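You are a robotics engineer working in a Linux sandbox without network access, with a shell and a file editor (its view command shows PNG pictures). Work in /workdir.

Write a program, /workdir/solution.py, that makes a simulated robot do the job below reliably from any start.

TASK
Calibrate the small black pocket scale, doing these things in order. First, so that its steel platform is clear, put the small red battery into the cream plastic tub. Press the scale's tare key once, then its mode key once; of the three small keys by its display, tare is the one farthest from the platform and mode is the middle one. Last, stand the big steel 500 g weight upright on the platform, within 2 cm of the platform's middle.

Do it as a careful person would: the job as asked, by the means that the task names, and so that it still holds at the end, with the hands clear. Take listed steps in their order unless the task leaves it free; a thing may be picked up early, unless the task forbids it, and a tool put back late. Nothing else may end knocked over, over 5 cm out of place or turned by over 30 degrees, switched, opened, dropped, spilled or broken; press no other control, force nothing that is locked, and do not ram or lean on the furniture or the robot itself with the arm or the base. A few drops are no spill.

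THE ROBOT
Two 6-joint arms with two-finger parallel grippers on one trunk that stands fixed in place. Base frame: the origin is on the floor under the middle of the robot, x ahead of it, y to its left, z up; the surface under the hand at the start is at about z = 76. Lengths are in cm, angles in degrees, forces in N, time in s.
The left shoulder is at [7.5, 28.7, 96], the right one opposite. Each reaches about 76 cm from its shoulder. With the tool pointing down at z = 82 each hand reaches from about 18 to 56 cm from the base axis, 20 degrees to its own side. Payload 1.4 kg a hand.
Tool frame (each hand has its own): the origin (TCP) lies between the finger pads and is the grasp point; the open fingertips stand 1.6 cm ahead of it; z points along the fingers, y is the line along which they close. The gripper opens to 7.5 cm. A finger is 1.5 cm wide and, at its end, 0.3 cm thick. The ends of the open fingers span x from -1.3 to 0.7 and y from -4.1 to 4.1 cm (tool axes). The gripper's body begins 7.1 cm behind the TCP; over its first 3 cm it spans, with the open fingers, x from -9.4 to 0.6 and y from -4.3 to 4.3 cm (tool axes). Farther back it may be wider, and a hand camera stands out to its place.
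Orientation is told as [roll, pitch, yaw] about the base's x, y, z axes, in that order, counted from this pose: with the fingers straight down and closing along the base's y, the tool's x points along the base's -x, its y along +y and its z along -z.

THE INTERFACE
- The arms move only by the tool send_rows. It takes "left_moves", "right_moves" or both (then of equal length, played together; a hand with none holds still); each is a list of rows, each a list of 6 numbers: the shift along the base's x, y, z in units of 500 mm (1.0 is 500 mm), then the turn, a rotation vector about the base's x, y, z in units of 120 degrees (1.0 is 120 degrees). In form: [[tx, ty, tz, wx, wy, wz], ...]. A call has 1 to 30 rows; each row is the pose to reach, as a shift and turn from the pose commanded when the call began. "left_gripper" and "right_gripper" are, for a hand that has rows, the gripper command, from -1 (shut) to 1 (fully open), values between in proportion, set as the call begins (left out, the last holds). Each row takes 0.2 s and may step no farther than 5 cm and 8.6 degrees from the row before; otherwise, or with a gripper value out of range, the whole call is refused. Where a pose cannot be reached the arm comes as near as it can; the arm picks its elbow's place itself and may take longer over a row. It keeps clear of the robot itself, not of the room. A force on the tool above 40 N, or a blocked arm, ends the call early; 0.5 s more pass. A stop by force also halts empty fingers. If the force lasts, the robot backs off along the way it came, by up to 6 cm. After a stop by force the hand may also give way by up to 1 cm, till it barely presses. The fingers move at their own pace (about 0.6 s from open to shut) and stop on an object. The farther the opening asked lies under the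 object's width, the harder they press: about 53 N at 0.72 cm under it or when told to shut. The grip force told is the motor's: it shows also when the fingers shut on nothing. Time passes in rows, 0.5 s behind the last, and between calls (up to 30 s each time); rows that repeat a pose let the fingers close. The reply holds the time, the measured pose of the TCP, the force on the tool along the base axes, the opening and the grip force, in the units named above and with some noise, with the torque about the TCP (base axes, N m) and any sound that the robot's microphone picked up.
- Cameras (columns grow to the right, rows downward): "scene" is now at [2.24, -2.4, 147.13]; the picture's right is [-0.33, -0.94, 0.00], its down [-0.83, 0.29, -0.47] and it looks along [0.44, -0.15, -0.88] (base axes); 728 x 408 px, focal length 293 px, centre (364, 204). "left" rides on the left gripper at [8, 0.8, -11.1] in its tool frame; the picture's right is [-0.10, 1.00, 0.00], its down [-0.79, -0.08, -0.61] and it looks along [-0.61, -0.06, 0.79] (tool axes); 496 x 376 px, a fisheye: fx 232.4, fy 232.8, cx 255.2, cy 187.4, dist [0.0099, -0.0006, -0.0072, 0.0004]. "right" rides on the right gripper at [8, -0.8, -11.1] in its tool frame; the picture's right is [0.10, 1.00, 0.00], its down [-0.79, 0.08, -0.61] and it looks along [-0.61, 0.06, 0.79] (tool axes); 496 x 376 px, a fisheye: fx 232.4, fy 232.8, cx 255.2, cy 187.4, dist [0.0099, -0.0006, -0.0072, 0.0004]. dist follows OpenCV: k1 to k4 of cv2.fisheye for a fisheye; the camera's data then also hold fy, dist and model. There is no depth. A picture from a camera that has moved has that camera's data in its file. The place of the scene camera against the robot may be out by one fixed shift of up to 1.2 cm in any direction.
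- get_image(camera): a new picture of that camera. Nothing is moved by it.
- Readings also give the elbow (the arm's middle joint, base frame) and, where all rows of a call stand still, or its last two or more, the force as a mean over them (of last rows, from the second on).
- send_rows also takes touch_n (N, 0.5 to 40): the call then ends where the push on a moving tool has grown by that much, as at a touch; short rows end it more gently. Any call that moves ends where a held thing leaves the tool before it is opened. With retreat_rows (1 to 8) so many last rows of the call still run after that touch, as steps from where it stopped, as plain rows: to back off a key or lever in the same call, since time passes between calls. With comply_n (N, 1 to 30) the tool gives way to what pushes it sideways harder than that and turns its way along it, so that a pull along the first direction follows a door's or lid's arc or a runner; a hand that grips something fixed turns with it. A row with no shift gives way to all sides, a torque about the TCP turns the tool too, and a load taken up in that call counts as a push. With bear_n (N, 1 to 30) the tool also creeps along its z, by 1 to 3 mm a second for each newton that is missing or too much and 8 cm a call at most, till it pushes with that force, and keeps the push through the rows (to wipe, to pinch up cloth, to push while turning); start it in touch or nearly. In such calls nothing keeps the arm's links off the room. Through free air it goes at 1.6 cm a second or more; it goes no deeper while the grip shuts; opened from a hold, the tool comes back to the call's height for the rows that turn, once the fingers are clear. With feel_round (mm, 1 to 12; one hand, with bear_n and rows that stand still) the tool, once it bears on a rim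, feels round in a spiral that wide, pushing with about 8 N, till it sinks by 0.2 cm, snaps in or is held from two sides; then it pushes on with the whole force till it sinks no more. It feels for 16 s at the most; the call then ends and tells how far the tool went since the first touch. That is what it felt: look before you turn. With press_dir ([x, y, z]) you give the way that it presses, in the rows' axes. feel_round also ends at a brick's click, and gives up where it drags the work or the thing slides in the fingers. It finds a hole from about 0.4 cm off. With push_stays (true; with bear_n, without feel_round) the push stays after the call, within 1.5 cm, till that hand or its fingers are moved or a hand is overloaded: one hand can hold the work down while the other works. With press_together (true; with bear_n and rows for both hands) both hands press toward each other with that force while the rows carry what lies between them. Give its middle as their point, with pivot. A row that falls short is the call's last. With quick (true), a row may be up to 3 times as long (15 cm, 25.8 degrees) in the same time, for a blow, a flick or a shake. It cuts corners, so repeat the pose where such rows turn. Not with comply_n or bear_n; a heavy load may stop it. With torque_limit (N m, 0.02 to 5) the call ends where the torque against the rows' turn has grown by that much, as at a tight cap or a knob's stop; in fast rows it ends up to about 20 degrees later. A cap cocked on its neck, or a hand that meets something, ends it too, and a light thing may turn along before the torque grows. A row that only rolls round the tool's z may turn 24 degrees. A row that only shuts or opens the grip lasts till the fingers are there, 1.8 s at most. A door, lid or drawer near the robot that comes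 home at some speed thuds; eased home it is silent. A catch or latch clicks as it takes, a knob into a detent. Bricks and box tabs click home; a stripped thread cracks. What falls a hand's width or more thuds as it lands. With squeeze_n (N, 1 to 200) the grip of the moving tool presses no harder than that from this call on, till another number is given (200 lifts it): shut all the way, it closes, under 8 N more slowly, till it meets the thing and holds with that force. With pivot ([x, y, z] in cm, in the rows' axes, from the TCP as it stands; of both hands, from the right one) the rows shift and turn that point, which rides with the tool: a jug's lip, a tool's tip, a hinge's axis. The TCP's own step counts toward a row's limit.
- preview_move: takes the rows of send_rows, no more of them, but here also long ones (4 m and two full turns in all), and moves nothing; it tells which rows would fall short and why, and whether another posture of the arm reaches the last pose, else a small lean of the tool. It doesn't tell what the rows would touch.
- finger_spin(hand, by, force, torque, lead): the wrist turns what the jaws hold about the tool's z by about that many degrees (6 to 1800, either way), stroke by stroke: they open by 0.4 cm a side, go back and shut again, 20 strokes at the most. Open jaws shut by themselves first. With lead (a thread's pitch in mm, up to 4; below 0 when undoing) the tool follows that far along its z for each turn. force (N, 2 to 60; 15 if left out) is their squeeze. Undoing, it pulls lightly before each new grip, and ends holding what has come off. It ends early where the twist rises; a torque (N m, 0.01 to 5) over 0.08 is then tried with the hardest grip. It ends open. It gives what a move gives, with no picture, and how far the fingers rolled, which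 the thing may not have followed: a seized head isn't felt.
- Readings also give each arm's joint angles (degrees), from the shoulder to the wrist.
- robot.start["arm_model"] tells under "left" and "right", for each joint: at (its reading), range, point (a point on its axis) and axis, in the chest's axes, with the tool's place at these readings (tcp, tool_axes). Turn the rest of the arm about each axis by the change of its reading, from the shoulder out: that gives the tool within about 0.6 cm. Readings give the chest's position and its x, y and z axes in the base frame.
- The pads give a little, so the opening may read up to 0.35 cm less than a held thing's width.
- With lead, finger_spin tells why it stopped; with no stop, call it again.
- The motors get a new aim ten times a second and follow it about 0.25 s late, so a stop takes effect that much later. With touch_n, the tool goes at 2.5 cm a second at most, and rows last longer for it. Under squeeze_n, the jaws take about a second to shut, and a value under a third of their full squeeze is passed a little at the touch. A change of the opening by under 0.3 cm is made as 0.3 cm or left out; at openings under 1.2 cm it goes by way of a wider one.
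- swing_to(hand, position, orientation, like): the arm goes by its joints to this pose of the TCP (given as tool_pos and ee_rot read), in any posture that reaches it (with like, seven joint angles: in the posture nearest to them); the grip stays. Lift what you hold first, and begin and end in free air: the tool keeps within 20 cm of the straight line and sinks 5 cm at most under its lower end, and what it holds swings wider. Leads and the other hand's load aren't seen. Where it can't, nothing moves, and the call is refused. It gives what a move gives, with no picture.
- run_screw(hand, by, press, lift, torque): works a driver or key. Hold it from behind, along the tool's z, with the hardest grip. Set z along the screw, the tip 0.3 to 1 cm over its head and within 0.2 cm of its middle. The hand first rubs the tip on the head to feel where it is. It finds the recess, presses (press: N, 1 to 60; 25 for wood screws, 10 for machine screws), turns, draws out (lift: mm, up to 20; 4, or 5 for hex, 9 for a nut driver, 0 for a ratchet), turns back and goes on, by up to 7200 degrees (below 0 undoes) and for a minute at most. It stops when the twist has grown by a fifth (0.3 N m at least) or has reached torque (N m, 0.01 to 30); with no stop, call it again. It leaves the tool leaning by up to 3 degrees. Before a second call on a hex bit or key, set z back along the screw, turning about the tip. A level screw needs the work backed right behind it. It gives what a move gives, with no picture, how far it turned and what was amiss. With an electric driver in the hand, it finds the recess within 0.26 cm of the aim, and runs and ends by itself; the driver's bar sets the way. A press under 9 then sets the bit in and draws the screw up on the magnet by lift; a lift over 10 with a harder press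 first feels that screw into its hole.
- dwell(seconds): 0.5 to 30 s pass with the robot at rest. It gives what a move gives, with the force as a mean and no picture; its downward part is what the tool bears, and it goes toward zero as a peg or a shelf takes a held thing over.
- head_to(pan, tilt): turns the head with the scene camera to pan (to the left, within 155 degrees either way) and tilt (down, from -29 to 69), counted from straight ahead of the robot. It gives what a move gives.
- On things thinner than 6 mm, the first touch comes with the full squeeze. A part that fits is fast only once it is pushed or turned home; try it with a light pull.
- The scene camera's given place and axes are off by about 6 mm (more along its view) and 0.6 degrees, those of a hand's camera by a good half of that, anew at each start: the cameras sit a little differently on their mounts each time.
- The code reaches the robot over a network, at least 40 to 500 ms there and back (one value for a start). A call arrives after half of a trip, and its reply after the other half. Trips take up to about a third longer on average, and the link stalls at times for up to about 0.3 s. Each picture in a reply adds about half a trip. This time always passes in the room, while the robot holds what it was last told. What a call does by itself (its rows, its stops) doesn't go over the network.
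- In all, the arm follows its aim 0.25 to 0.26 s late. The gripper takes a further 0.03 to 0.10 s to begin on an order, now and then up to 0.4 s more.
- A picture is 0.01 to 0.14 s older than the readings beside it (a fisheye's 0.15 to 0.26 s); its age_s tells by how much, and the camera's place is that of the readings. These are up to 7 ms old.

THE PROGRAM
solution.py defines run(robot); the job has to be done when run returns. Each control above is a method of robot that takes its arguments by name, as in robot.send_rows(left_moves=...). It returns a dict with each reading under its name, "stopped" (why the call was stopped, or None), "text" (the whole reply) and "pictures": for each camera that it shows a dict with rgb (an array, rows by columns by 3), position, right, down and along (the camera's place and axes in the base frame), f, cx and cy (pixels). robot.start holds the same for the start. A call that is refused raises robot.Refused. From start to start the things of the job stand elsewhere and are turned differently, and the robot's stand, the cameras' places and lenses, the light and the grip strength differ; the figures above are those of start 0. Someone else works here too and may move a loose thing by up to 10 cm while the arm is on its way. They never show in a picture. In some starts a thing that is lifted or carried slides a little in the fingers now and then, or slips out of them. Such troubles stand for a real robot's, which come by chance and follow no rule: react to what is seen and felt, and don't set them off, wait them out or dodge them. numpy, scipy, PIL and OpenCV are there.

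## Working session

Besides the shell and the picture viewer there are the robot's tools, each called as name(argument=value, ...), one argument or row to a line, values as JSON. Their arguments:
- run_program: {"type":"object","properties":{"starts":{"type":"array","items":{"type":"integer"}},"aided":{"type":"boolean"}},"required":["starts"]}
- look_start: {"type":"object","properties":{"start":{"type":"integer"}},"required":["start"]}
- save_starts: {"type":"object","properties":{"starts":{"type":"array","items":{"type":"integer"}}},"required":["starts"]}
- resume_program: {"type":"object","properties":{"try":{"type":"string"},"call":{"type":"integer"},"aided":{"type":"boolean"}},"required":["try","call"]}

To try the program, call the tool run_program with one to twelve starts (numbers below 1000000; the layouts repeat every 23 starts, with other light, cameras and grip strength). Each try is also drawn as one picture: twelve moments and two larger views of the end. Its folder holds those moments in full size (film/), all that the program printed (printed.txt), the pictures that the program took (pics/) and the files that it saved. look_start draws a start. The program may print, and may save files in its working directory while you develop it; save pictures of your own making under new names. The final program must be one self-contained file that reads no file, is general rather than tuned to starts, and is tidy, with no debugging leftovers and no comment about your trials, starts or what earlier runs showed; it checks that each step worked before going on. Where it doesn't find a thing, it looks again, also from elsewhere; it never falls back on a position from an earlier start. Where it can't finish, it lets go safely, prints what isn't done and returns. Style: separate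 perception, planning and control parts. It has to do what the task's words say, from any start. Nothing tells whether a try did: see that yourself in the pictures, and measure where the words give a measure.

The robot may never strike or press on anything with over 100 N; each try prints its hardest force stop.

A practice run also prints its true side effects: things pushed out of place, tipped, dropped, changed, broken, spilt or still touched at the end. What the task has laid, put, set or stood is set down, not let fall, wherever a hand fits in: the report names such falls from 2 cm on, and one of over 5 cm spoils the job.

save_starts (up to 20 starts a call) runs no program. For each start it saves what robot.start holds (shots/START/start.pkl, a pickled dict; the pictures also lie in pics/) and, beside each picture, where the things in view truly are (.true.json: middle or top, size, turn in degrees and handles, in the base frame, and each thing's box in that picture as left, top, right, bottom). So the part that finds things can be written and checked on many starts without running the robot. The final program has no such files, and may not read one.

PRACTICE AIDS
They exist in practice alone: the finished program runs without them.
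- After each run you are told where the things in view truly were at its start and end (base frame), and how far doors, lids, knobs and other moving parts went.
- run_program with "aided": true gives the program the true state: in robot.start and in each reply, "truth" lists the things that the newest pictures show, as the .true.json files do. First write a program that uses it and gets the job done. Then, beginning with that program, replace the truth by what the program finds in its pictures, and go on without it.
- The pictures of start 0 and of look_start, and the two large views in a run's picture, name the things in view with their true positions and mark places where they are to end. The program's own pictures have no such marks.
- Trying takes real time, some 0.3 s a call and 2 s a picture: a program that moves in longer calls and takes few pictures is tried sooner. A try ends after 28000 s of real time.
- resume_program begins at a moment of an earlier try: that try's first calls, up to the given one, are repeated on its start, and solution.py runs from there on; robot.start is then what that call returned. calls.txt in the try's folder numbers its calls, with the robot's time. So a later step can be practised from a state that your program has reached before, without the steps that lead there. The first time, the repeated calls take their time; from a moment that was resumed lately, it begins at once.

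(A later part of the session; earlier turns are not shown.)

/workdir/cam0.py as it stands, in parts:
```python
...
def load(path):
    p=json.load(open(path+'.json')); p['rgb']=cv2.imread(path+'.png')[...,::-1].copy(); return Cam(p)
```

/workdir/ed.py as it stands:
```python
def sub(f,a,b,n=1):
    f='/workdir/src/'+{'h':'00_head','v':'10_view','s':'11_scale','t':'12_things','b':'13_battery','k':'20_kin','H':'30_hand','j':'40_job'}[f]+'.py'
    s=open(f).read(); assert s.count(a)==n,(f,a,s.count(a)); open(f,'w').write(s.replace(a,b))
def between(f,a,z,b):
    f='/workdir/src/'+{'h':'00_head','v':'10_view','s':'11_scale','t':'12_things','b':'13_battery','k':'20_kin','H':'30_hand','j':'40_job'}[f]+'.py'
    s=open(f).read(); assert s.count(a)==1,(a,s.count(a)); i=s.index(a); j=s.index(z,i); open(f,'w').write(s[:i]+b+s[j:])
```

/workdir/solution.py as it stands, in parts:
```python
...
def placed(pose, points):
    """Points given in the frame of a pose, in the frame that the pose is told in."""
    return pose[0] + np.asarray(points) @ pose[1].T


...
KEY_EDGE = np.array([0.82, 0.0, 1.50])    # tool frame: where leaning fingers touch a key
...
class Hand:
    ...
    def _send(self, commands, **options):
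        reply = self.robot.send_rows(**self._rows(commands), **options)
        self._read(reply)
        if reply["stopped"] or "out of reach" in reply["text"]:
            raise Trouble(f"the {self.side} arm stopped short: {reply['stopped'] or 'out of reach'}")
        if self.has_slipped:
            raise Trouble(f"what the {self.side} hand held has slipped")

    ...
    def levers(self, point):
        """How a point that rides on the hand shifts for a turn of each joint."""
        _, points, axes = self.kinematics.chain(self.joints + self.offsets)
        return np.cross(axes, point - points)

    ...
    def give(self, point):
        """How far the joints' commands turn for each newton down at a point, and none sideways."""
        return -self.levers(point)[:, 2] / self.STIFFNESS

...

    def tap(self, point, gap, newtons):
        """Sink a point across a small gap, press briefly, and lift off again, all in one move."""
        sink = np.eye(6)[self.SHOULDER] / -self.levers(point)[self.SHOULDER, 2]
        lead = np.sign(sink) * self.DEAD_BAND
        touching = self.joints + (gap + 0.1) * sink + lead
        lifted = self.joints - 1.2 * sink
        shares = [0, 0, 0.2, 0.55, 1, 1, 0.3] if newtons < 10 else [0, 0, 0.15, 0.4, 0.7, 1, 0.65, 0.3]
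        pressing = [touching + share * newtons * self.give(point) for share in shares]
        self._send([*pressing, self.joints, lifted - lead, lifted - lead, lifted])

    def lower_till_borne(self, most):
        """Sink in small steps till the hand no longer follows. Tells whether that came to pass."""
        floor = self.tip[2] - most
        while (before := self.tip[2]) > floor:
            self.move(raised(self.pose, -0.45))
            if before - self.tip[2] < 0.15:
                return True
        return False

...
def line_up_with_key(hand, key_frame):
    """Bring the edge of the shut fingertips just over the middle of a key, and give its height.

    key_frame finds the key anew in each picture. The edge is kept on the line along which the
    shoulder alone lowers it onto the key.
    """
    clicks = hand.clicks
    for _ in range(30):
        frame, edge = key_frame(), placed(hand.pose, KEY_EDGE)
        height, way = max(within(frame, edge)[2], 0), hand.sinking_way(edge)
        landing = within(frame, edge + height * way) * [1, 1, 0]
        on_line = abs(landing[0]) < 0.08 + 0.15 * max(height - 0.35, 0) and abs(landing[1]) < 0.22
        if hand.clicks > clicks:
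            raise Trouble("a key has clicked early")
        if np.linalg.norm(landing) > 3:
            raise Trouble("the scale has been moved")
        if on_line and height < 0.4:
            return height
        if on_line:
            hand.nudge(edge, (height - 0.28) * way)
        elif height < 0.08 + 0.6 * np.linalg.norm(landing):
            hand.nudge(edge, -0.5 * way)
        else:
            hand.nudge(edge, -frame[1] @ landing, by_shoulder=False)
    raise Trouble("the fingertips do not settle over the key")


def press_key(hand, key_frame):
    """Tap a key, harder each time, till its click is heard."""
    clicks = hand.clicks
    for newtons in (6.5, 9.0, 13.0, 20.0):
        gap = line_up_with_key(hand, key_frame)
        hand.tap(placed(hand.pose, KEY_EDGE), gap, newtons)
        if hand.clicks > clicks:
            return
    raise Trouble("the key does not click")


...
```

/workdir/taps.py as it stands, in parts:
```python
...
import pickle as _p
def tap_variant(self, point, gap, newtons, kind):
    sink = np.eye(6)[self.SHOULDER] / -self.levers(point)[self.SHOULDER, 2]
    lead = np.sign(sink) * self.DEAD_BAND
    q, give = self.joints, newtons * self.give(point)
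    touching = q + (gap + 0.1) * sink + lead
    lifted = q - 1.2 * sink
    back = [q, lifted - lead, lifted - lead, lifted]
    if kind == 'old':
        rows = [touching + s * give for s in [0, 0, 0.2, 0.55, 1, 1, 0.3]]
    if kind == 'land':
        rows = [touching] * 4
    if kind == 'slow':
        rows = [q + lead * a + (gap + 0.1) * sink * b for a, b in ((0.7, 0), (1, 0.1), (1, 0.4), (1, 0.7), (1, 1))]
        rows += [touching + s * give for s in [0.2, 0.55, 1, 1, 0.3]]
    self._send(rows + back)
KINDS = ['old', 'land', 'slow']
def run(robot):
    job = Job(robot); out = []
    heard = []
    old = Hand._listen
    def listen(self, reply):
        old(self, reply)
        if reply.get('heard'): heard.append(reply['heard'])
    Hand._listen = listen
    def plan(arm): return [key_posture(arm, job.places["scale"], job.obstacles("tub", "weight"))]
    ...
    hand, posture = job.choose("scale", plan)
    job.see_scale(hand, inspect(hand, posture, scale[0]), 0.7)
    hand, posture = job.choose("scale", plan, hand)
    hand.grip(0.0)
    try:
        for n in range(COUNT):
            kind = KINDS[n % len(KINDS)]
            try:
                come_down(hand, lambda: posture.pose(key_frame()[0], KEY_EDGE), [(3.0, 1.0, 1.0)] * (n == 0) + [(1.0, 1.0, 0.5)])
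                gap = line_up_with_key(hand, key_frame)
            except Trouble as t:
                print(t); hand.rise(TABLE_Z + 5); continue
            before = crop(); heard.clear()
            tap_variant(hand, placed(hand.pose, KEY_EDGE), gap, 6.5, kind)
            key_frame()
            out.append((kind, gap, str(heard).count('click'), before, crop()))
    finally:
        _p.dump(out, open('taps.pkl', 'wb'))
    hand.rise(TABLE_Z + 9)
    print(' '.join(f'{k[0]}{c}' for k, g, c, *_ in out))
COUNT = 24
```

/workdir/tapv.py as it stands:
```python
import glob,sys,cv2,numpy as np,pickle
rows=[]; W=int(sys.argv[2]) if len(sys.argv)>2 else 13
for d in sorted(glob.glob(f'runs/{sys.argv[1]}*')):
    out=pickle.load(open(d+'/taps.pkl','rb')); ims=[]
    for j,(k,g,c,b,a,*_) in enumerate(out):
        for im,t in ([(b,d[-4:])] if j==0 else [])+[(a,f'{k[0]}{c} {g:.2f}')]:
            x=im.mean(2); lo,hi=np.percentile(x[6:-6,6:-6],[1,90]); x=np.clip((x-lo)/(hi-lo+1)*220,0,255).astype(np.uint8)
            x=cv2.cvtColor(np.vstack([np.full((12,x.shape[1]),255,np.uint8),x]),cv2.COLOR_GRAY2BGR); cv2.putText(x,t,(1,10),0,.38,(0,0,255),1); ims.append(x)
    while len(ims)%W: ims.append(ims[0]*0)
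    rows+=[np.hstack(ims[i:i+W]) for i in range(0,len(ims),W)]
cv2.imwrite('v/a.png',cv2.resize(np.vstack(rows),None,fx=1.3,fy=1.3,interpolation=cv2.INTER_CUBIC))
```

run_program(
  starts=[4,19,5,70,68,72],
  aided=true,
)

```text
start 4: the program ran to its end; ended at 136 s after 131 calls; force stops 0; side effects: none; picture: runs/034_start4/film.png
truly, at the start (base frame, cm): battery middle [31.9, -25.9, 78.6], turned -61.0 degrees; spent battery tub middle [42.1, -9.3, 79.0], turned -25.0 degrees; calibration weight middle [24.0, -44.0, 79.3], turned 144.0 degrees; pocket scale platform top [35.3, -28.2, 78.1], turned -135.0 degrees; pocket scale middle [34.3, -27.2, 77.1], turned -135.0 degrees; tester slider middle [18.2, -58.8, 77.7], slid to 0.0 (shut 0.0, open 2.0); woven mat middle [50.2, -46.0, 76.1], its own corners [[54.8, -18.0, 76.1], [22.3, -50.6, 76.1], [45.6, -73.9, 76.1], [78.1, -41.4, 76.1]], 100% lying open; battery tester middle [17.4, -62.6, 77.0], turned -135.0 degrees
truly, at the end (base frame, cm): battery middle [31.9, -25.9, 78.6], turned -61.0 degrees; spent battery tub middle [42.1, -9.3, 79.0], turned -25.0 degrees; tare key middle [29.5, -25.2, 78.0], slid to -0.0 (shut 0.0, open 0.1); mode key middle [29.9, -25.6, 78.0], slid to -0.0 (shut 0.0, open 0.1); calibration weight middle [24.0, -44.0, 79.3], turned 144.0 degrees; pocket scale platform top [35.3, -28.2, 78.1], turned -135.0 degrees; power key middle [30.4, -26.1, 78.0], slid to -0.0 (shut 0.0, open 0.1); pocket scale middle [34.3, -27.2, 77.1], turned -135.0 degrees; woven mat middle [50.2, -46.0, 76.1], its own corners [[54.8, -18.0, 76.1], [22.3, -50.6, 76.1], [45.6, -73.9, 76.1], [78.1, -41.4, 76.1]], 100% lying open; weighing dish middle [62.2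, -16.3, 77.1], turned -135.0 degrees; tester slider middle [18.2, -58.8, 77.7], slid to 0.0 (shut 0.0, open 2.0); small weighing dish middle [68.9, -23.0, 76.8], turned -135.0 degrees; battery tester middle [17.4, -62.6, 77.0], turned -135.0 degrees; right work table drawer middle [21.9, -61.9, 66.2], slid to 0.0 (shut 0.0, open 66.1); scale cover middle [67.3, -43.8, 76.6], turned -51.0 degrees; left work table drawer middle [69.0, -14.8, 66.2], slid to 0.0 (shut 0.0, open 66.1)
truly, parts that move: tester slider slides from 0 (shut) to 20 (open) mm: 0 at the start, 0 to 0 on the way, 0 at the end; left work table drawer slides from 0 (shut) to 661 (open) mm: 0 at the start, 0 to 0 on the way, 0 at the end; right work table drawer slides from 0 (shut) to 661 (open) mm: 0 at the start, 0 to 0 on the way, 0 at the end; tare key slides from 0 (shut) to 1 (open) mm: -0 at the start, -0 to 1 on the way, -0 at the end; mode key slides from 0 (shut) to 1 (open) mm: -0 at the start, -0 to 1 on the way, -0 at the end; power key slides from 0 (shut) to 1 (open) mm: -0 at the start, -0 to -0 on the way, -0 at the end

start 19: the program ran to its end; ended at 156 s after 159 calls; force stops 0; side effects: none; picture: runs/034_start19/film.png
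truly, at the start (base frame, cm): battery middle [55.6, 1.0, 78.6], turned 167.0 degrees; spent battery tub middle [46.5, 16.3, 79.0], turned -147.0 degrees; calibration weight middle [52.3, -16.0, 79.3], turned -49.0 degrees; pocket scale platform top [54.9, 0.0, 78.1], turned -90.0 degrees; pocket scale middle [53.5, 0.0, 77.1], turned -90.0 degrees; weighing dish middle [65.5, 27.5, 77.1], turned -90.0 degrees
truly, at the end (base frame, cm): battery middle [55.6, 1.0, 78.6], turned 167.0 degrees; spent battery tub middle [46.5, 16.3, 79.0], turned -147.0 degrees; tare key middle [48.7, -2.0, 78.0], slid to -0.0 (shut 0.0, open 0.1); mode key middle [49.3, -2.0, 78.0], slid to -0.0 (shut 0.0, open 0.1); calibration weight middle [52.3, -16.0, 79.3], turned -49.0 degrees; pocket scale platform top [54.9, 0.0, 78.1], turned -90.0 degrees; power key middle [49.9, -2.0, 78.0], slid to -0.0 (shut 0.0, open 0.1); pocket scale middle [53.5, 0.0, 77.1], turned -90.0 degrees; woven mat middle [78.0, -2.0, 76.1], its own corners [[61.5, 21.0, 76.1], [61.5, -25.0, 76.1], [94.5, -25.0, 76.1], [94.5, 21.0, 76.1]], 100% lying open; weighing dish middle [65.5, 27.5, 77.1], turned -90.0 degrees; tester slider middle [64.5, -33.7, 77.7], slid to 0.0 (shut 0.0, open 2.0); small weighing dish middle [75.0, 27.5, 76.8], turned -90.0 degrees; battery tester middle [66.6, -37.0, 77.0], turned -90.0 degrees; right work table drawer middle [69.2, -33.3, 66.2], slid to 0.0 (shut 0.0, open 66.1); scale cover middle [88.5, 11.6, 76.6], turned -6.0 degrees; left work table drawer middle [69.2, 33.3, 66.2], slid to 0.0 (shut 0.0, open 66.1)
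truly, parts that move: tester slider slides from 0 (shut) to 20 (open) mm: 0 at the start, 0 to 0 on the way, 0 at the end; left work table drawer slides from 0 (shut) to 661 (open) mm: 0 at the start, 0 to 0 on the way, 0 at the end; right work table drawer slides from 0 (shut) to 661 (open) mm: 0 at the start, 0 to 0 on the way, 0 at the end; tare key slides from 0 (shut) to 1 (open) mm: -0 at the start, -0 to 1 on the way, -0 at the end; mode key slides from 0 (shut) to 1 (open) mm: -0 at the start, -0 to 1 on the way, -0 at the end; power key slides from 0 (shut) to 1 (open) mm: -0 at the start, -0 to -0 on the way, -0 at the end

start 5: the program ran to its end; ended at 151 s after 131 calls; force stops 0; side effects: none; picture: runs/034_start5/film.png
truly, at the start (base frame, cm): battery middle [42.3, 5.1, 78.6], turned 146.0 degrees; spent battery tub middle [46.7, 34.0, 79.0], turned 95.0 degrees; calibration weight middle [33.1, -12.8, 79.3], turned 61.0 degrees; pocket scale platform top [44.9, 5.0, 78.1], turned -90.0 degrees; pocket scale middle [43.5, 5.0, 77.1], turned -90.0 degrees; weighing dish middle [55.5, 32.5, 77.1], turned -90.0 degrees; tester slider middle [54.4, -28.7, 77.7], slid to 0.0 (shut 0.0, open 2.0)
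truly, at the end (base frame, cm): battery middle [42.3, 5.1, 78.6], turned 147.0 degrees; spent battery tub middle [46.7, 34.0, 79.0], turned 95.0 degrees; tare key middle [38.7, 3.0, 78.0], slid to -0.0 (shut 0.0, open 0.1); mode key middle [39.3, 3.0, 78.0], slid to -0.0 (shut 0.0, open 0.1); calibration weight middle [33.1, -12.8, 79.3], turned 61.0 degrees; pocket scale platform top [44.9, 5.0, 78.1], turned -90.0 degrees; power key middle [40.0, 3.0, 78.0], slid to -0.0 (shut 0.0, open 0.1); pocket scale middle [43.5, 5.0, 77.1], turned -90.0 degrees; woven mat middle [68.0, 3.0, 76.1], its own corners [[51.5, 26.0, 76.1], [51.5, -20.0, 76.1], [84.5, -20.0, 76.1], [84.5, 26.0, 76.1]], 100% lying open; weighing dish middle [55.5, 32.5, 77.1], turned -90.0 degrees; tester slider middle [54.4, -28.7, 77.7], slid to 0.0 (shut 0.0, open 2.0); wash bowl middle [40.0, -60.5, 78.8], turned -90.0 degrees; battery tester middle [56.6, -32.0, 77.0], turned -90.0 degrees; small weighing dish middle [65.0, 32.5, 76.8], turned -90.0 degrees; right work table drawer middle [59.2, -28.3, 66.2], slid to 0.0 (shut 0.0, open 66.1); scale cover middle [78.5, 16.6, 76.6], turned -6.0 degrees
truly, parts that move: tester slider slides from 0 (shut) to 20 (open) mm: 0 at the start, 0 to 0 on the way, 0 at the end; left work table drawer slides from 0 (shut) to 661 (open) mm: 0 at the start, 0 to 0 on the way, 0 at the end; right work table drawer slides from 0 (shut) to 661 (open) mm: 0 at the start, 0 to 0 on the way, 0 at the end; tare key slides from 0 (shut) to 1 (open) mm: -0 at the start, -0 to 1 on the way, -0 at the end; mode key slides from 0 (shut) to 1 (open) mm: -0 at the start, -0 to 1 on the way, -0 at the end; power key slides from 0 (shut) to 1 (open) mm: -0 at the start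, -0 to -0 on the way, -0 at the end

start 70: the program ran to its end; ended at 147 s after 123 calls; force stops 0; side effects: none; picture: runs/034_start70/film.png
truly, at the start (base frame, cm): battery middle [47.7, 2.0, 78.6], turned -158.0 degrees; spent battery tub middle [38.2, 10.9, 79.0], turned -72.0 degrees; calibration weight middle [44.0, -13.4, 79.3], turned -164.0 degrees; pocket scale platform top [44.9, 0.0, 78.1], turned -90.0 degrees; pocket scale middle [43.5, 0.0, 77.1], turned -90.0 degrees; weighing dish middle [55.5, 27.5, 77.1], turned -90.0 degrees; small weighing dish middle [65.0, 27.5, 76.8], turned -90.0 degrees; tester slider middle [54.4, -33.7, 77.7], slid to 0.0 (shut 0.0, open 2.0)
truly, at the end (base frame, cm): battery middle [47.7, 2.0, 78.6], turned -158.0 degrees; spent battery tub middle [38.2, 10.9, 79.0], turned -72.0 degrees; tare key middle [38.7, -2.0, 78.0], slid to -0.0 (shut 0.0, open 0.1); mode key middle [39.3, -2.0, 78.0], slid to -0.0 (shut 0.0, open 0.1); calibration weight middle [44.0, -13.4, 79.3], turned -164.0 degrees; pocket scale platform top [44.9, 0.0, 78.1], turned -90.0 degrees; power key middle [39.9, -2.0, 78.0], slid to -0.0 (shut 0.0, open 0.1); pocket scale middle [43.5, 0.0, 77.1], turned -90.0 degrees; woven mat middle [68.0, -2.0, 76.1], its own corners [[51.5, 21.0, 76.1], [51.5, -25.0, 76.1], [84.5, -25.0, 76.1], [84.5, 21.0, 76.1]], 100% lying open; weighing dish middle [55.5, 27.5, 77.1], turned -90.0 degrees; tester slider middle [54.4, -33.7, 77.7], slid to 0.0 (shut 0.0, open 2.0); small weighing dish middle [65.0, 27.5, 76.8], turned -90.0 degrees; battery tester middle [56.6, -37.0, 77.0], turned -90.0 degrees; right work table drawer middle [59.2, -33.3, 66.2], slid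 to 0.0 (shut 0.0, open 66.1); scale cover middle [78.5, 11.6, 76.6], turned -6.0 degrees; left work table drawer middle [59.2, 33.3, 66.2], slid to 0.0 (shut 0.0, open 66.1)
truly, parts that move: tester slider slides from 0 (shut) to 20 (open) mm: 0 at the start, 0 to 0 on the way, 0 at the end; left work table drawer slides from 0 (shut) to 661 (open) mm: 0 at the start, 0 to 0 on the way, 0 at the end; right work table drawer slides from 0 (shut) to 661 (open) mm: 0 at the start, 0 to 0 on the way, 0 at the end; tare key slides from 0 (shut) to 1 (open) mm: -0 at the start, -0 to 1 on the way, -0 at the end; mode key slides from 0 (shut) to 1 (open) mm: -0 at the start, -0 to 1 on the way, -0 at the end; power key slides from 0 (shut) to 1 (open) mm: -0 at the start, -0 to -0 on the way, -0 at the end

start 68: the program ran to its end; ended at 147 s after 125 calls; force stops 0; side effects: none; picture: runs/034_start68/film.png
truly, at the start (base frame, cm): battery middle [36.7, 0.0, 78.6], turned 141.0 degrees; spent battery tub middle [36.9, 13.2, 79.0], turned 95.0 degrees; calibration weight middle [37.6, -19.1, 79.3], turned -140.0 degrees; pocket scale platform top [39.9, 0.0, 78.1], turned -90.0 degrees; pocket scale middle [38.5, 0.0, 77.1], turned -90.0 degrees; weighing dish middle [50.5, 27.5, 77.1], turned -90.0 degrees; tester slider middle [49.4, -33.7, 77.7], slid to 0.0 (shut 0.0, open 2.0); battery tester middle [51.6, -37.0, 77.0], turned -90.0 degrees; small weighing dish middle [60.0, 27.5, 76.8], turned -90.0 degrees; woven mat middle [63.0, -2.0, 76.1], its own corners [[46.5, 21.0, 76.1], [46.5, -25.0, 76.1], [79.5, -25.0, 76.1], [79.5, 21.0, 76.1]], 100% lying open
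truly, at the end (base frame, cm): battery middle [36.7, 0.0, 78.6], turned 141.0 degrees; spent battery tub middle [36.9, 13.2, 79.0], turned 95.0 degrees; tare key middle [33.7, -2.0, 78.0], slid to -0.0 (shut 0.0, open 0.1); mode key middle [34.3, -2.0, 78.0], slid to -0.0 (shut 0.0, open 0.1); calibration weight middle [37.6, -19.1, 79.3], turned -140.0 degrees; pocket scale platform top [39.9, 0.0, 78.1], turned -90.0 degrees; power key middle [34.9, -2.0, 78.0], slid to -0.0 (shut 0.0, open 0.1); pocket scale middle [38.5, 0.0, 77.1], turned -90.0 degrees; woven mat middle [63.0, -2.0, 76.1], its own corners [[46.5, 21.0, 76.1], [46.5, -25.0, 76.1], [79.5, -25.0, 76.1], [79.5, 21.0, 76.1]], 100% lying open; weighing dish middle [50.5, 27.5, 77.1], turned -90.0 degrees; tester slider middle [49.4, -33.7, 77.7], slid to 0.0 (shut 0.0, open 2.0); small weighing dish middle [60.0, 27.5, 76.8], turned -90.0 degrees; battery tester middle [51.6, -37.0, 77.0], turned -90.0 degrees; teaspoon middle [55.0, 47.0, 76.7], turned -82.0 degrees; scale cover middle [73.5, 11.6, 76.6], turned -6.0 degrees; lid middle [65.0, 39.0, 84.2], turned -82.0 degrees
truly, parts that move: tester slider slides from 0 (shut) to 20 (open) mm: 0 at the start, 0 to 0 on the way, 0 at the end; tare key slides from 0 (shut) to 1 (open) mm: -0 at the start, -0 to 1 on the way, -0 at the end; mode key slides from 0 (shut) to 1 (open) mm: -0 at the start, -0 to 1 on the way, -0 at the end; power key slides from 0 (shut) to 1 (open) mm: -0 at the start, -0 to -0 on the way, -0 at the end

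start 72: the program ran to its end; ended at 121 s after 133 calls; force stops 0; side effects: none; picture: runs/034_start72/film.png
truly, at the start (base frame, cm): battery middle [48.0, 1.9, 78.6], turned 162.0 degrees; spent battery tub middle [40.6, 9.6, 79.0], turned 20.0 degrees; calibration weight middle [43.9, -25.7, 79.3], turned -67.0 degrees; pocket scale platform top [49.9, 0.0, 78.1], turned -90.0 degrees; pocket scale middle [48.5, 0.0, 77.1], turned -90.0 degrees; tester slider middle [59.4, -33.7, 77.7], slid to 0.0 (shut 0.0, open 2.0); weighing dish middle [60.5, 27.5, 77.1], turned -90.0 degrees
truly, at the end (base frame, cm): battery middle [48.0, 1.9, 78.6], turned 162.0 degrees; spent battery tub middle [40.6, 9.6, 79.0], turned 20.0 degrees; tare key middle [43.7, -2.0, 78.0], slid to -0.0 (shut 0.0, open 0.1); mode key middle [44.3, -2.0, 78.0], slid to -0.0 (shut 0.0, open 0.1); calibration weight middle [43.9, -25.7, 79.3], turned -67.0 degrees; pocket scale platform top [49.9, 0.0, 78.1], turned -90.0 degrees; power key middle [44.9, -2.0, 78.0], slid to -0.0 (shut 0.0, open 0.1); pocket scale middle [48.5, 0.0, 77.1], turned -90.0 degrees; woven mat middle [73.0, -2.0, 76.1], its own corners [[56.5, 21.0, 76.1], [56.5, -25.0, 76.1], [89.5, -25.0, 76.1], [89.5, 21.0, 76.1]], 100% lying open; weighing dish middle [60.5, 27.5, 77.1], turned -90.0 degrees; tester slider middle [59.4, -33.7, 77.7], slid to 0.0 (shut 0.0, open 2.0); small weighing dish middle [70.0, 27.5, 76.8], turned -90.0 degrees; battery tester middle [61.6, -37.0, 77.0], turned -90.0 degrees; right work table drawer middle [64.2, -33.3, 66.2], slid to 0.0 (shut 0.0, open 66.1); scale cover middle [83.5, 11.6, 76.6], turned -6.0 degrees; left work table drawer middle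 [64.2, 33.3, 66.2], slid to 0.0 (shut 0.0, open 66.1)
truly, parts that move: tester slider slides from 0 (shut) to 20 (open) mm: 0 at the start, 0 to 0 on the way, 0 at the end; left work table drawer slides from 0 (shut) to 661 (open) mm: 0 at the start, 0 to 0 on the way, 0 at the end; right work table drawer slides from 0 (shut) to 661 (open) mm: 0 at the start, 0 to 0 on the way, 0 at the end; tare key slides from 0 (shut) to 1 (open) mm: -0 at the start, -0 to 1 on the way, -0 at the end; mode key slides from 0 (shut) to 1 (open) mm: -0 at the start, -0 to 1 on the way, -0 at the end; power key slides from 0 (shut) to 1 (open) mm: -0 at the start, -0 to -0 on the way, -0 at the end
```

```bash
cd /workdir && python - <<'EOF'
import pickle,glob
for d in sorted(glob.glob('runs/034*')):
    out=pickle.load(open(d+'/stair.pkl','rb')); print(d[9:])
    for name,gap,rec in out:
        print('  ',name[0],'%.2f'%gap,' '.join('%+.2f/%.1f%s'%(a,abs(x['now']*10),'*'*c) for a,x,c in rec))
EOF
```

```text
start19
   t 0.35 +0.02/0.0 +0.03/0.0 +0.05/0.0 +0.09/0.3 +0.12/0.6* +0.17/0.9* +0.21/0.9* +0.20/1.0* +0.22/1.0* +0.24/1.0*
   m 0.01 +0.01/0.0 +0.02/0.1 +0.11/0.6* +0.13/0.8** +0.16/1.0** +0.15/1.0** +0.17/1.0** +0.15/1.0** +0.18/1.0** +0.21/1.0**
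   t 0.36 +0.02/0.0
   m 0.12 -0.01/0.0
   t 0.32 +0.02/0.0
   m 0.25 +0.09/0.2
start4
   t 0.23 +0.08/0.0 +0.07/0.0 +0.08/0.1 +0.15/0.6* +0.16/0.7* +0.17/0.8* +0.18/0.9* +0.19/0.9* +0.20/0.9* +0.20/1.0*
   m 0.32 +0.08/0.0 +0.18/0.7* +0.18/0.7* +0.17/0.7* +0.19/0.7* +0.22/0.9* +0.22/0.9* +0.26/1.0* +0.25/1.0* +0.26/1.0*
   t 0.27 +0.04/0.0
   m 0.33 +0.12/0.3
   t 0.23 +0.01/0.0
   m 0.28 +0.11/0.0
start5
   t 0.27 +0.12/0.2 +0.12/0.3 +0.13/0.2 +0.17/0.5 +0.20/0.7* +0.25/1.0* +0.26/1.0* +0.28/1.0* +0.27/1.0* +0.29/1.0*
   m 0.24 +0.07/0.0 +0.11/0.1 +0.11/0.2 +0.17/0.7* +0.18/0.8* +0.21/0.9* +0.22/0.9* +0.25/1.0* +0.25/1.0* +0.27/1.0*
   t 0.29 +0.09/0.0
   m 0.38 +0.11/0.2
   t 0.38 -0.17/0.0
   m 0.40 +0.06/0.1
start68
   t 0.13 +0.08/0.1 +0.09/0.2 +0.14/0.6* +0.17/0.8* +0.18/1.0* +0.19/1.0* +0.23/1.0* +0.24/1.0* +0.26/1.0* +0.28/1.0*
   m 0.24 +0.04/0.3 +0.07/0.3 +0.09/0.4 +0.15/0.9* +0.15/1.0* +0.17/1.0* +0.19/1.0* +0.21/1.0* +0.22/1.0* +0.24/1.0*
   t 0.31 +0.05/0.4
   m 0.35 +0.03/0.2
   t 0.23 +0.02/0.0
   m 0.33 +0.03/0.2
start70
   t 0.36 +0.01/0.3 +0.03/0.4 +0.07/0.7* +0.08/0.8* +0.10/1.0* +0.12/1.0* +0.16/1.0* +0.18/1.0* +0.18/1.0* +0.18/1.0*
   m 0.20 +0.01/0.2 +0.03/0.2 +0.05/0.3 +0.11/0.7* +0.13/1.0* +0.15/1.0* +0.20/1.0* +0.21/1.0* +0.21/1.0* +0.23/1.0*
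   t 0.09 -0.05/0.0
   m 0.26 +0.01/0.2
   t 0.39 -0.04/0.0
   m 0.35 +0.03/0.2
start72
   t 0.17 +0.12/0.1 +0.12/0.1 +0.14/0.2 +0.17/0.4 +0.20/0.6 +0.24/0.8* +0.23/0.9* +0.24/1.0* +0.27/1.0* +0.28/1.0*
   m 0.32 +0.09/0.1 +0.09/0.0 +0.13/0.3 +0.17/0.8* +0.17/0.9* +0.21/1.0* +0.24/1.0* +0.25/1.0* +0.27/1.0* +0.28/1.0*
   t 0.16 +0.09/0.0
   m 0.38 +0.11/0.3
   t 0.12 -0.00/0.0
   m 0.32 +0.12/0.0
```

```bash
cd /workdir && cat > e3.py <<'EOF'
from ed import *
between('H','    def tap(self','    def lower_till_borne','''    def tap(self, point, gap, newtons):
        """Sink a point across a small gap, too slowly to bounce, then press briskly and lift off."""
        sink = np.eye(6)[self.SHOULDER] / -self.levers(point)[self.SHOULDER, 2]
        lead = np.sign(sink) * self.DEAD_BAND
        landing = np.linspace(self.joints, self.joints + (gap + 0.08) * sink + lead, 10)[1:]
        shares = [0.25, 0.7, 1, 0.6] if newtons < 10 else [0.15, 0.4, 0.7, 1, 0.65, 0.3]
        pressing = [landing[-1] + share * newtons * self.give(point) for share in shares]
        lifted = self.joints - 1.2 * sink
        self._send([*landing, *pressing, self.joints, lifted - lead, lifted - lead, lifted])

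''')
sub('j','0.15 * max(height - 0.35, 0)','0.15 * max(height - 0.5, 0)')
sub('j','on_line and height < 0.4:','on_line and height < 0.55:')
sub('j','(height - 0.28) * way','(height - 0.4) * way')
sub('j','height < 0.08 + 0.6 *','height < 0.2 + 0.6 *')
sub('j','(6.5, 9.0, 13.0, 20.0)','(7.0, 9.0, 13.0, 18.0)')
EOF
python e3.py
python - <<'EOF'
s=open('/workdir/taps.py').read()
i=s.index('def tap_variant'); j=s.index('def run(robot)')
s=s[:i]+"KINDS=['new']\n"+s[j:]
s=s.replace("tap_variant(hand, placed(hand.pose, KEY_EDGE), gap, 6.5, kind)","hand.tap(placed(hand.pose, KEY_EDGE), gap, 7.0)")
s=s.replace("COUNT = 24","COUNT = 31").replace("[(3.0, 1.0, 1.0)] * (n == 0)","[(3.0, 1.0, 1.0)] * (n % 4 == 0)")
s=s.replace("' '.join(f'{k[0]}{c}' for k, g, c, *_ in out)","''.join(f'{c}' for k, g, c, *_ in out)")
open('/workdir/taps.py','w').write(s)
EOF
cat src/*.py taps.py > solution.py; python -m py_compile solution.py
```

```text
(no output)
```

run_program(
  starts=[70,68,19,74,65,64],
  aided=true,
)

```text
start 70: the program ran to its end; ended at 506 s after 404 calls; force stops 0; side effects: none; picture: runs/035_start70/film.png
truly, at the start (base frame, cm): battery middle [47.7, 2.0, 78.6], turned -158.0 degrees; spent battery tub middle [38.2, 10.9, 79.0], turned -72.0 degrees; calibration weight middle [44.0, -13.4, 79.3], turned -164.0 degrees; pocket scale platform top [44.9, 0.0, 78.1], turned -90.0 degrees; pocket scale middle [43.5, 0.0, 77.1], turned -90.0 degrees; weighing dish middle [55.5, 27.5, 77.1], turned -90.0 degrees; small weighing dish middle [65.0, 27.5, 76.8], turned -90.0 degrees; tester slider middle [54.4, -33.7, 77.7], slid to 0.0 (shut 0.0, open 2.0)
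truly, at the end (base frame, cm): battery middle [47.7, 2.0, 78.6], turned -158.0 degrees; spent battery tub middle [38.2, 10.9, 79.0], turned -72.0 degrees; tare key middle [38.7, -2.0, 78.0], slid to -0.0 (shut 0.0, open 0.1); mode key middle [39.3, -2.0, 78.0], slid to -0.0 (shut 0.0, open 0.1); calibration weight middle [44.0, -13.4, 79.3], turned -164.0 degrees; pocket scale platform top [44.9, 0.0, 78.1], turned -90.0 degrees; power key middle [39.9, -2.0, 78.0], slid to -0.0 (shut 0.0, open 0.1); pocket scale middle [43.5, 0.0, 77.1], turned -90.0 degrees; woven mat middle [68.0, -2.0, 76.1], its own corners [[51.5, 21.0, 76.1], [51.5, -25.0, 76.1], [84.5, -25.0, 76.1], [84.5, 21.0, 76.1]], 100% lying open; weighing dish middle [55.5, 27.5, 77.1], turned -90.0 degrees; tester slider middle [54.4, -33.7, 77.7], slid to 0.0 (shut 0.0, open 2.0); small weighing dish middle [65.0, 27.5, 76.8], turned -90.0 degrees; battery tester middle [56.6, -37.0, 77.0], turned -90.0 degrees; scale cover middle [78.5, 11.6, 76.6], turned -6.0 degrees; right work table drawer middle [59.2, -33.3, 66.2], slid to 0.0 (shut 0.0, open 66.1); teaspoon middle [60.0, 47.0, 76.7], turned -82.0 degrees
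truly, parts that move: tester slider slides from 0 (shut) to 20 (open) mm: 0 at the start, 0 to 0 on the way, 0 at the end; left work table drawer slides from 0 (shut) to 661 (open) mm: 0 at the start, 0 to 0 on the way, 0 at the end; right work table drawer slides from 0 (shut) to 661 (open) mm: 0 at the start, 0 to 0 on the way, 0 at the end; tare key slides from 0 (shut) to 1 (open) mm: -0 at the start, -0 to -0 on the way, -0 at the end; mode key slides from 0 (shut) to 1 (open) mm: -0 at the start, -0 to -0 on the way, -0 at the end; power key slides from 0 (shut) to 1 (open) mm: -0 at the start, -0 to -0 on the way, -0 at the end
1111111111111111111111111111111

start 68: the program ran to its end; ended at 448 s after 360 calls; force stops 0; side effects: none; picture: runs/035_start68/film.png
truly, at the start (base frame, cm): battery middle [36.7, 0.0, 78.6], turned 141.0 degrees; spent battery tub middle [36.9, 13.2, 79.0], turned 95.0 degrees; calibration weight middle [37.6, -19.1, 79.3], turned -140.0 degrees; pocket scale platform top [39.9, 0.0, 78.1], turned -90.0 degrees; pocket scale middle [38.5, 0.0, 77.1], turned -90.0 degrees; weighing dish middle [50.5, 27.5, 77.1], turned -90.0 degrees; tester slider middle [49.4, -33.7, 77.7], slid to 0.0 (shut 0.0, open 2.0); battery tester middle [51.6, -37.0, 77.0], turned -90.0 degrees; small weighing dish middle [60.0, 27.5, 76.8], turned -90.0 degrees; woven mat middle [63.0, -2.0, 76.1], its own corners [[46.5, 21.0, 76.1], [46.5, -25.0, 76.1], [79.5, -25.0, 76.1], [79.5, 21.0, 76.1]], 100% lying open
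truly, at the end (base frame, cm): battery middle [36.7, 0.0, 78.6], turned 141.0 degrees; spent battery tub middle [36.9, 13.2, 79.0], turned 95.0 degrees; tare key middle [33.6, -2.0, 78.0], slid to -0.0 (shut 0.0, open 0.1); mode key middle [34.3, -2.0, 78.0], slid to -0.0 (shut 0.0, open 0.1); calibration weight middle [37.6, -19.1, 79.3], turned -140.0 degrees; pocket scale platform top [39.9, 0.0, 78.1], turned -90.0 degrees; power key middle [34.9, -2.0, 78.0], slid to -0.0 (shut 0.0, open 0.1); pocket scale middle [38.5, 0.0, 77.1], turned -90.0 degrees; woven mat middle [63.0, -2.0, 76.1], its own corners [[46.5, 21.0, 76.1], [46.5, -25.0, 76.1], [79.5, -25.0, 76.1], [79.5, 21.0, 76.1]], 100% lying open; weighing dish middle [50.5, 27.5, 77.1], turned -90.0 degrees; tester slider middle [49.4, -33.7, 77.7], slid to 0.0 (shut 0.0, open 2.0); small weighing dish middle [60.0, 27.5, 76.8], turned -90.0 degrees; teaspoon middle [55.0, 47.0, 76.7], turned -82.0 degrees; battery tester middle [51.6, -37.0, 77.0], turned -90.0 degrees; scale cover middle [73.5, 11.6, 76.6], turned -6.0 degrees; lid middle [65.0, 39.0, 84.2], turned -82.0 degrees
truly, parts that move: tester slider slides from 0 (shut) to 20 (open) mm: 0 at the start, 0 to 0 on the way, 0 at the end; tare key slides from 0 (shut) to 1 (open) mm: -0 at the start, -0 to -0 on the way, -0 at the end; mode key slides from 0 (shut) to 1 (open) mm: -0 at the start, -0 to -0 on the way, -0 at the end; power key slides from 0 (shut) to 1 (open) mm: -0 at the start, -0 to -0 on the way, -0 at the end
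1111111111111111111111111111111

start 19: the program ran to its end; ended at 468 s after 456 calls; force stops 0; side effects: none; picture: runs/035_start19/film.png
truly, at the start (base frame, cm): battery middle [55.6, 1.0, 78.6], turned 167.0 degrees; spent battery tub middle [46.5, 16.3, 79.0], turned -147.0 degrees; calibration weight middle [52.3, -16.0, 79.3], turned -49.0 degrees; pocket scale platform top [54.9, 0.0, 78.1], turned -90.0 degrees; pocket scale middle [53.5, 0.0, 77.1], turned -90.0 degrees; weighing dish middle [65.5, 27.5, 77.1], turned -90.0 degrees
truly, at the end (base frame, cm): battery middle [55.6, 1.0, 78.6], turned 167.0 degrees; spent battery tub middle [46.5, 16.3, 79.0], turned -147.0 degrees; tare key middle [48.7, -2.0, 78.0], slid to -0.0 (shut 0.0, open 0.1); mode key middle [49.3, -2.0, 78.0], slid to -0.0 (shut 0.0, open 0.1); calibration weight middle [52.3, -16.0, 79.3], turned -49.0 degrees; pocket scale platform top [54.9, 0.0, 78.1], turned -90.0 degrees; power key middle [49.9, -2.0, 78.0], slid to -0.0 (shut 0.0, open 0.1); pocket scale middle [53.5, 0.0, 77.1], turned -90.0 degrees; woven mat middle [78.0, -2.0, 76.1], its own corners [[61.5, 21.0, 76.1], [61.5, -25.0, 76.1], [94.5, -25.0, 76.1], [94.5, 21.0, 76.1]], 100% lying open; weighing dish middle [65.5, 27.5, 77.1], turned -90.0 degrees; tester slider middle [64.5, -33.7, 77.7], slid to 0.0 (shut 0.0, open 2.0); small weighing dish middle [75.0, 27.5, 76.8], turned -90.0 degrees; battery tester middle [66.6, -37.0, 77.0], turned -90.0 degrees; scale cover middle [88.5, 11.6, 76.6], turned -6.0 degrees; right work table drawer middle [69.2, -33.3, 66.2], slid to 0.0 (shut 0.0, open 66.1)
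truly, parts that move: tester slider slides from 0 (shut) to 20 (open) mm: 0 at the start, 0 to 0 on the way, 0 at the end; left work table drawer slides from 0 (shut) to 661 (open) mm: 0 at the start, 0 to 0 on the way, 0 at the end; right work table drawer slides from 0 (shut) to 661 (open) mm: 0 at the start, 0 to 0 on the way, 0 at the end; tare key slides from 0 (shut) to 1 (open) mm: -0 at the start, -0 to -0 on the way, -0 at the end; mode key slides from 0 (shut) to 1 (open) mm: -0 at the start, -0 to -0 on the way, -0 at the end; power key slides from 0 (shut) to 1 (open) mm: -0 at the start, -0 to -0 on the way, -0 at the end
1111111111111111111111111111111

start 74: the program ran to its end; ended at 429 s after 382 calls; force stops 0; side effects: none; picture: runs/035_start74/film.png
truly, at the start (base frame, cm): battery middle [42.3, 5.1, 78.6], turned 146.0 degrees; spent battery tub middle [46.7, 34.0, 79.0], turned 95.0 degrees; calibration weight middle [33.1, -12.8, 79.3], turned 61.0 degrees; pocket scale platform top [44.9, 5.0, 78.1], turned -90.0 degrees; pocket scale middle [43.5, 5.0, 77.1], turned -90.0 degrees; weighing dish middle [55.5, 32.5, 77.1], turned -90.0 degrees; tester slider middle [54.4, -28.7, 77.7], slid to 0.0 (shut 0.0, open 2.0)
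truly, at the end (base frame, cm): battery middle [42.3, 5.1, 78.6], turned 146.0 degrees; spent battery tub middle [46.7, 34.0, 79.0], turned 95.0 degrees; tare key middle [38.7, 3.0, 78.0], slid to -0.0 (shut 0.0, open 0.1); mode key middle [39.3, 3.0, 78.0], slid to -0.0 (shut 0.0, open 0.1); calibration weight middle [33.1, -12.8, 79.3], turned 61.0 degrees; pocket scale platform top [44.9, 5.0, 78.1], turned -90.0 degrees; power key middle [39.9, 3.0, 78.0], slid to -0.0 (shut 0.0, open 0.1); pocket scale middle [43.5, 5.0, 77.1], turned -90.0 degrees; woven mat middle [68.0, 3.0, 76.1], its own corners [[51.5, 26.0, 76.1], [51.5, -20.0, 76.1], [84.5, -20.0, 76.1], [84.5, 26.0, 76.1]], 100% lying open; weighing dish middle [55.5, 32.5, 77.1], turned -90.0 degrees; tester slider middle [54.4, -28.7, 77.7], slid to 0.0 (shut 0.0, open 2.0); wash bowl middle [40.0, -60.5, 78.8], turned -90.0 degrees; battery tester middle [56.6, -32.0, 77.0], turned -90.0 degrees; small weighing dish middle [65.0, 32.5, 76.8], turned -90.0 degrees; right work table drawer middle [59.2, -28.3, 66.2], slid to 0.0 (shut 0.0, open 66.1); scale cover middle [78.5, 16.6, 76.6], turned -6.0 degrees
truly, parts that move: tester slider slides from 0 (shut) to 20 (open) mm: 0 at the start, 0 to 0 on the way, 0 at the end; right work table drawer slides from 0 (shut) to 661 (open) mm: 0 at the start, 0 to 0 on the way, 0 at the end; left work table drawer slides from 0 (shut) to 661 (open) mm: 0 at the start, 0 to 0 on the way, 0 at the end; tare key slides from 0 (shut) to 1 (open) mm: -0 at the start, -0 to -0 on the way, -0 at the end; mode key slides from 0 (shut) to 1 (open) mm: -0 at the start, -0 to -0 on the way, -0 at the end; power key slides from 0 (shut) to 1 (open) mm: -0 at the start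, -0 to -0 on the way, -0 at the end
1111111111111111111111111111111

start 65: the program ran to its end; ended at 466 s after 478 calls; force stops 0; side effects: none; picture: runs/035_start65/film.png
truly, at the start (base frame, cm): battery middle [55.6, 1.0, 78.6], turned 167.0 degrees; spent battery tub middle [46.5, 16.3, 79.0], turned -147.0 degrees; calibration weight middle [52.3, -16.0, 79.3], turned -49.0 degrees; pocket scale platform top [54.9, 0.0, 78.1], turned -90.0 degrees; pocket scale middle [53.5, 0.0, 77.1], turned -90.0 degrees
truly, at the end (base frame, cm): battery middle [55.6, 1.0, 78.6], turned 167.0 degrees; spent battery tub middle [46.5, 16.3, 79.0], turned -147.0 degrees; tare key middle [48.7, -2.0, 78.0], slid to -0.0 (shut 0.0, open 0.1); mode key middle [49.3, -2.0, 78.0], slid to -0.0 (shut 0.0, open 0.1); calibration weight middle [52.3, -16.0, 79.3], turned -49.0 degrees; pocket scale platform top [54.9, 0.0, 78.1], turned -90.0 degrees; power key middle [49.9, -2.0, 78.0], slid to -0.0 (shut 0.0, open 0.1); pocket scale middle [53.5, 0.0, 77.1], turned -90.0 degrees; woven mat middle [78.0, -2.0, 76.1], its own corners [[61.5, 21.0, 76.1], [61.5, -25.0, 76.1], [94.5, -25.0, 76.1], [94.5, 21.0, 76.1]], 100% lying open; weighing dish middle [65.5, 27.5, 77.1], turned -90.0 degrees; tester slider middle [64.4, -33.7, 77.7], slid to 0.0 (shut 0.0, open 2.0); small weighing dish middle [75.0, 27.5, 76.8], turned -90.0 degrees; battery tester middle [66.6, -37.0, 77.0], turned -90.0 degrees; scale cover middle [88.5, 11.6, 76.6], turned -6.0 degrees; right work table drawer middle [69.2, -33.3, 66.2], slid to 0.0 (shut 0.0, open 66.1)
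truly, parts that move: tester slider slides from 0 (shut) to 20 (open) mm: 0 at the start, 0 to 0 on the way, 0 at the end; right work table drawer slides from 0 (shut) to 661 (open) mm: 0 at the start, 0 to 0 on the way, 0 at the end; left work table drawer slides from 0 (shut) to 661 (open) mm: 0 at the start, 0 to 0 on the way, 0 at the end; tare key slides from 0 (shut) to 1 (open) mm: -0 at the start, -0 to -0 on the way, -0 at the end; mode key slides from 0 (shut) to 1 (open) mm: -0 at the start, -0 to -0 on the way, -0 at the end; power key slides from 0 (shut) to 1 (open) mm: -0 at the start, -0 to -0 on the way, -0 at the end
1111111111111111111111111111111

start 64: the program ran to its end; ended at 605 s after 410 calls; force stops 0; side effects: none; picture: runs/035_start64/film.png
truly, at the start (base frame, cm): battery middle [41.5, 2.7, 78.6], turned -17.0 degrees; spent battery tub middle [37.8, 10.4, 79.0], turned 172.0 degrees; calibration weight middle [45.0, -21.0, 79.3], turned 13.0 degrees; pocket scale platform top [44.9, 0.0, 78.1], turned -90.0 degrees; pocket scale middle [43.5, 0.0, 77.1], turned -90.0 degrees; tester slider middle [54.4, -33.7, 77.7], slid to 0.0 (shut 0.0, open 2.0); battery tester middle [56.6, -37.0, 77.0], turned -90.0 degrees; weighing dish middle [55.5, 27.5, 77.1], turned -90.0 degrees
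truly, at the end (base frame, cm): battery middle [41.5, 2.7, 78.6], turned -17.0 degrees; spent battery tub middle [37.8, 10.4, 79.0], turned 172.0 degrees; tare key middle [38.7, -2.0, 78.0], slid to -0.0 (shut 0.0, open 0.1); mode key middle [39.3, -2.0, 78.0], slid to -0.0 (shut 0.0, open 0.1); calibration weight middle [45.0, -21.0, 79.3], turned 13.0 degrees; pocket scale platform top [44.9, 0.0, 78.1], turned -90.0 degrees; power key middle [39.9, -2.0, 78.0], slid to -0.0 (shut 0.0, open 0.1); pocket scale middle [43.5, 0.0, 77.1], turned -90.0 degrees; woven mat middle [68.0, -2.0, 76.1], its own corners [[51.5, 21.0, 76.1], [51.5, -25.0, 76.1], [84.5, -25.0, 76.1], [84.5, 21.0, 76.1]], 100% lying open; weighing dish middle [55.5, 27.5, 77.1], turned -90.0 degrees; tester slider middle [54.4, -33.7, 77.7], slid to 0.0 (shut 0.0, open 2.0); small weighing dish middle [65.0, 27.5, 76.8], turned -90.0 degrees; battery tester middle [56.6, -37.0, 77.0], turned -90.0 degrees; scale cover middle [78.5, 11.6, 76.6], turned -6.0 degrees; right work table drawer middle [59.2, -33.3, 66.2], slid to 0.0 (shut 0.0, open 66.1); teaspoon middle [60.0, 47.0, 76.7], turned -82.0 degrees
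truly, parts that move: tester slider slides from 0 (shut) to 20 (open) mm: 0 at the start, 0 to 0 on the way, 0 at the end; right work table drawer slides from 0 (shut) to 661 (open) mm: 0 at the start, 0 to 0 on the way, 0 at the end; left work table drawer slides from 0 (shut) to 661 (open) mm: 0 at the start, 0 to 0 on the way, 0 at the end; tare key slides from 0 (shut) to 1 (open) mm: -0 at the start, -0 to -0 on the way, -0 at the end; mode key slides from 0 (shut) to 1 (open) mm: -0 at the start, -0 to -0 on the way, -0 at the end; power key slides from 0 (shut) to 1 (open) mm: -0 at the start, -0 to -0 on the way, -0 at the end
1111111111111111111111111111111
```

```bash
cd /workdir && python tapv.py 035 16
```

```text
(no output)
```

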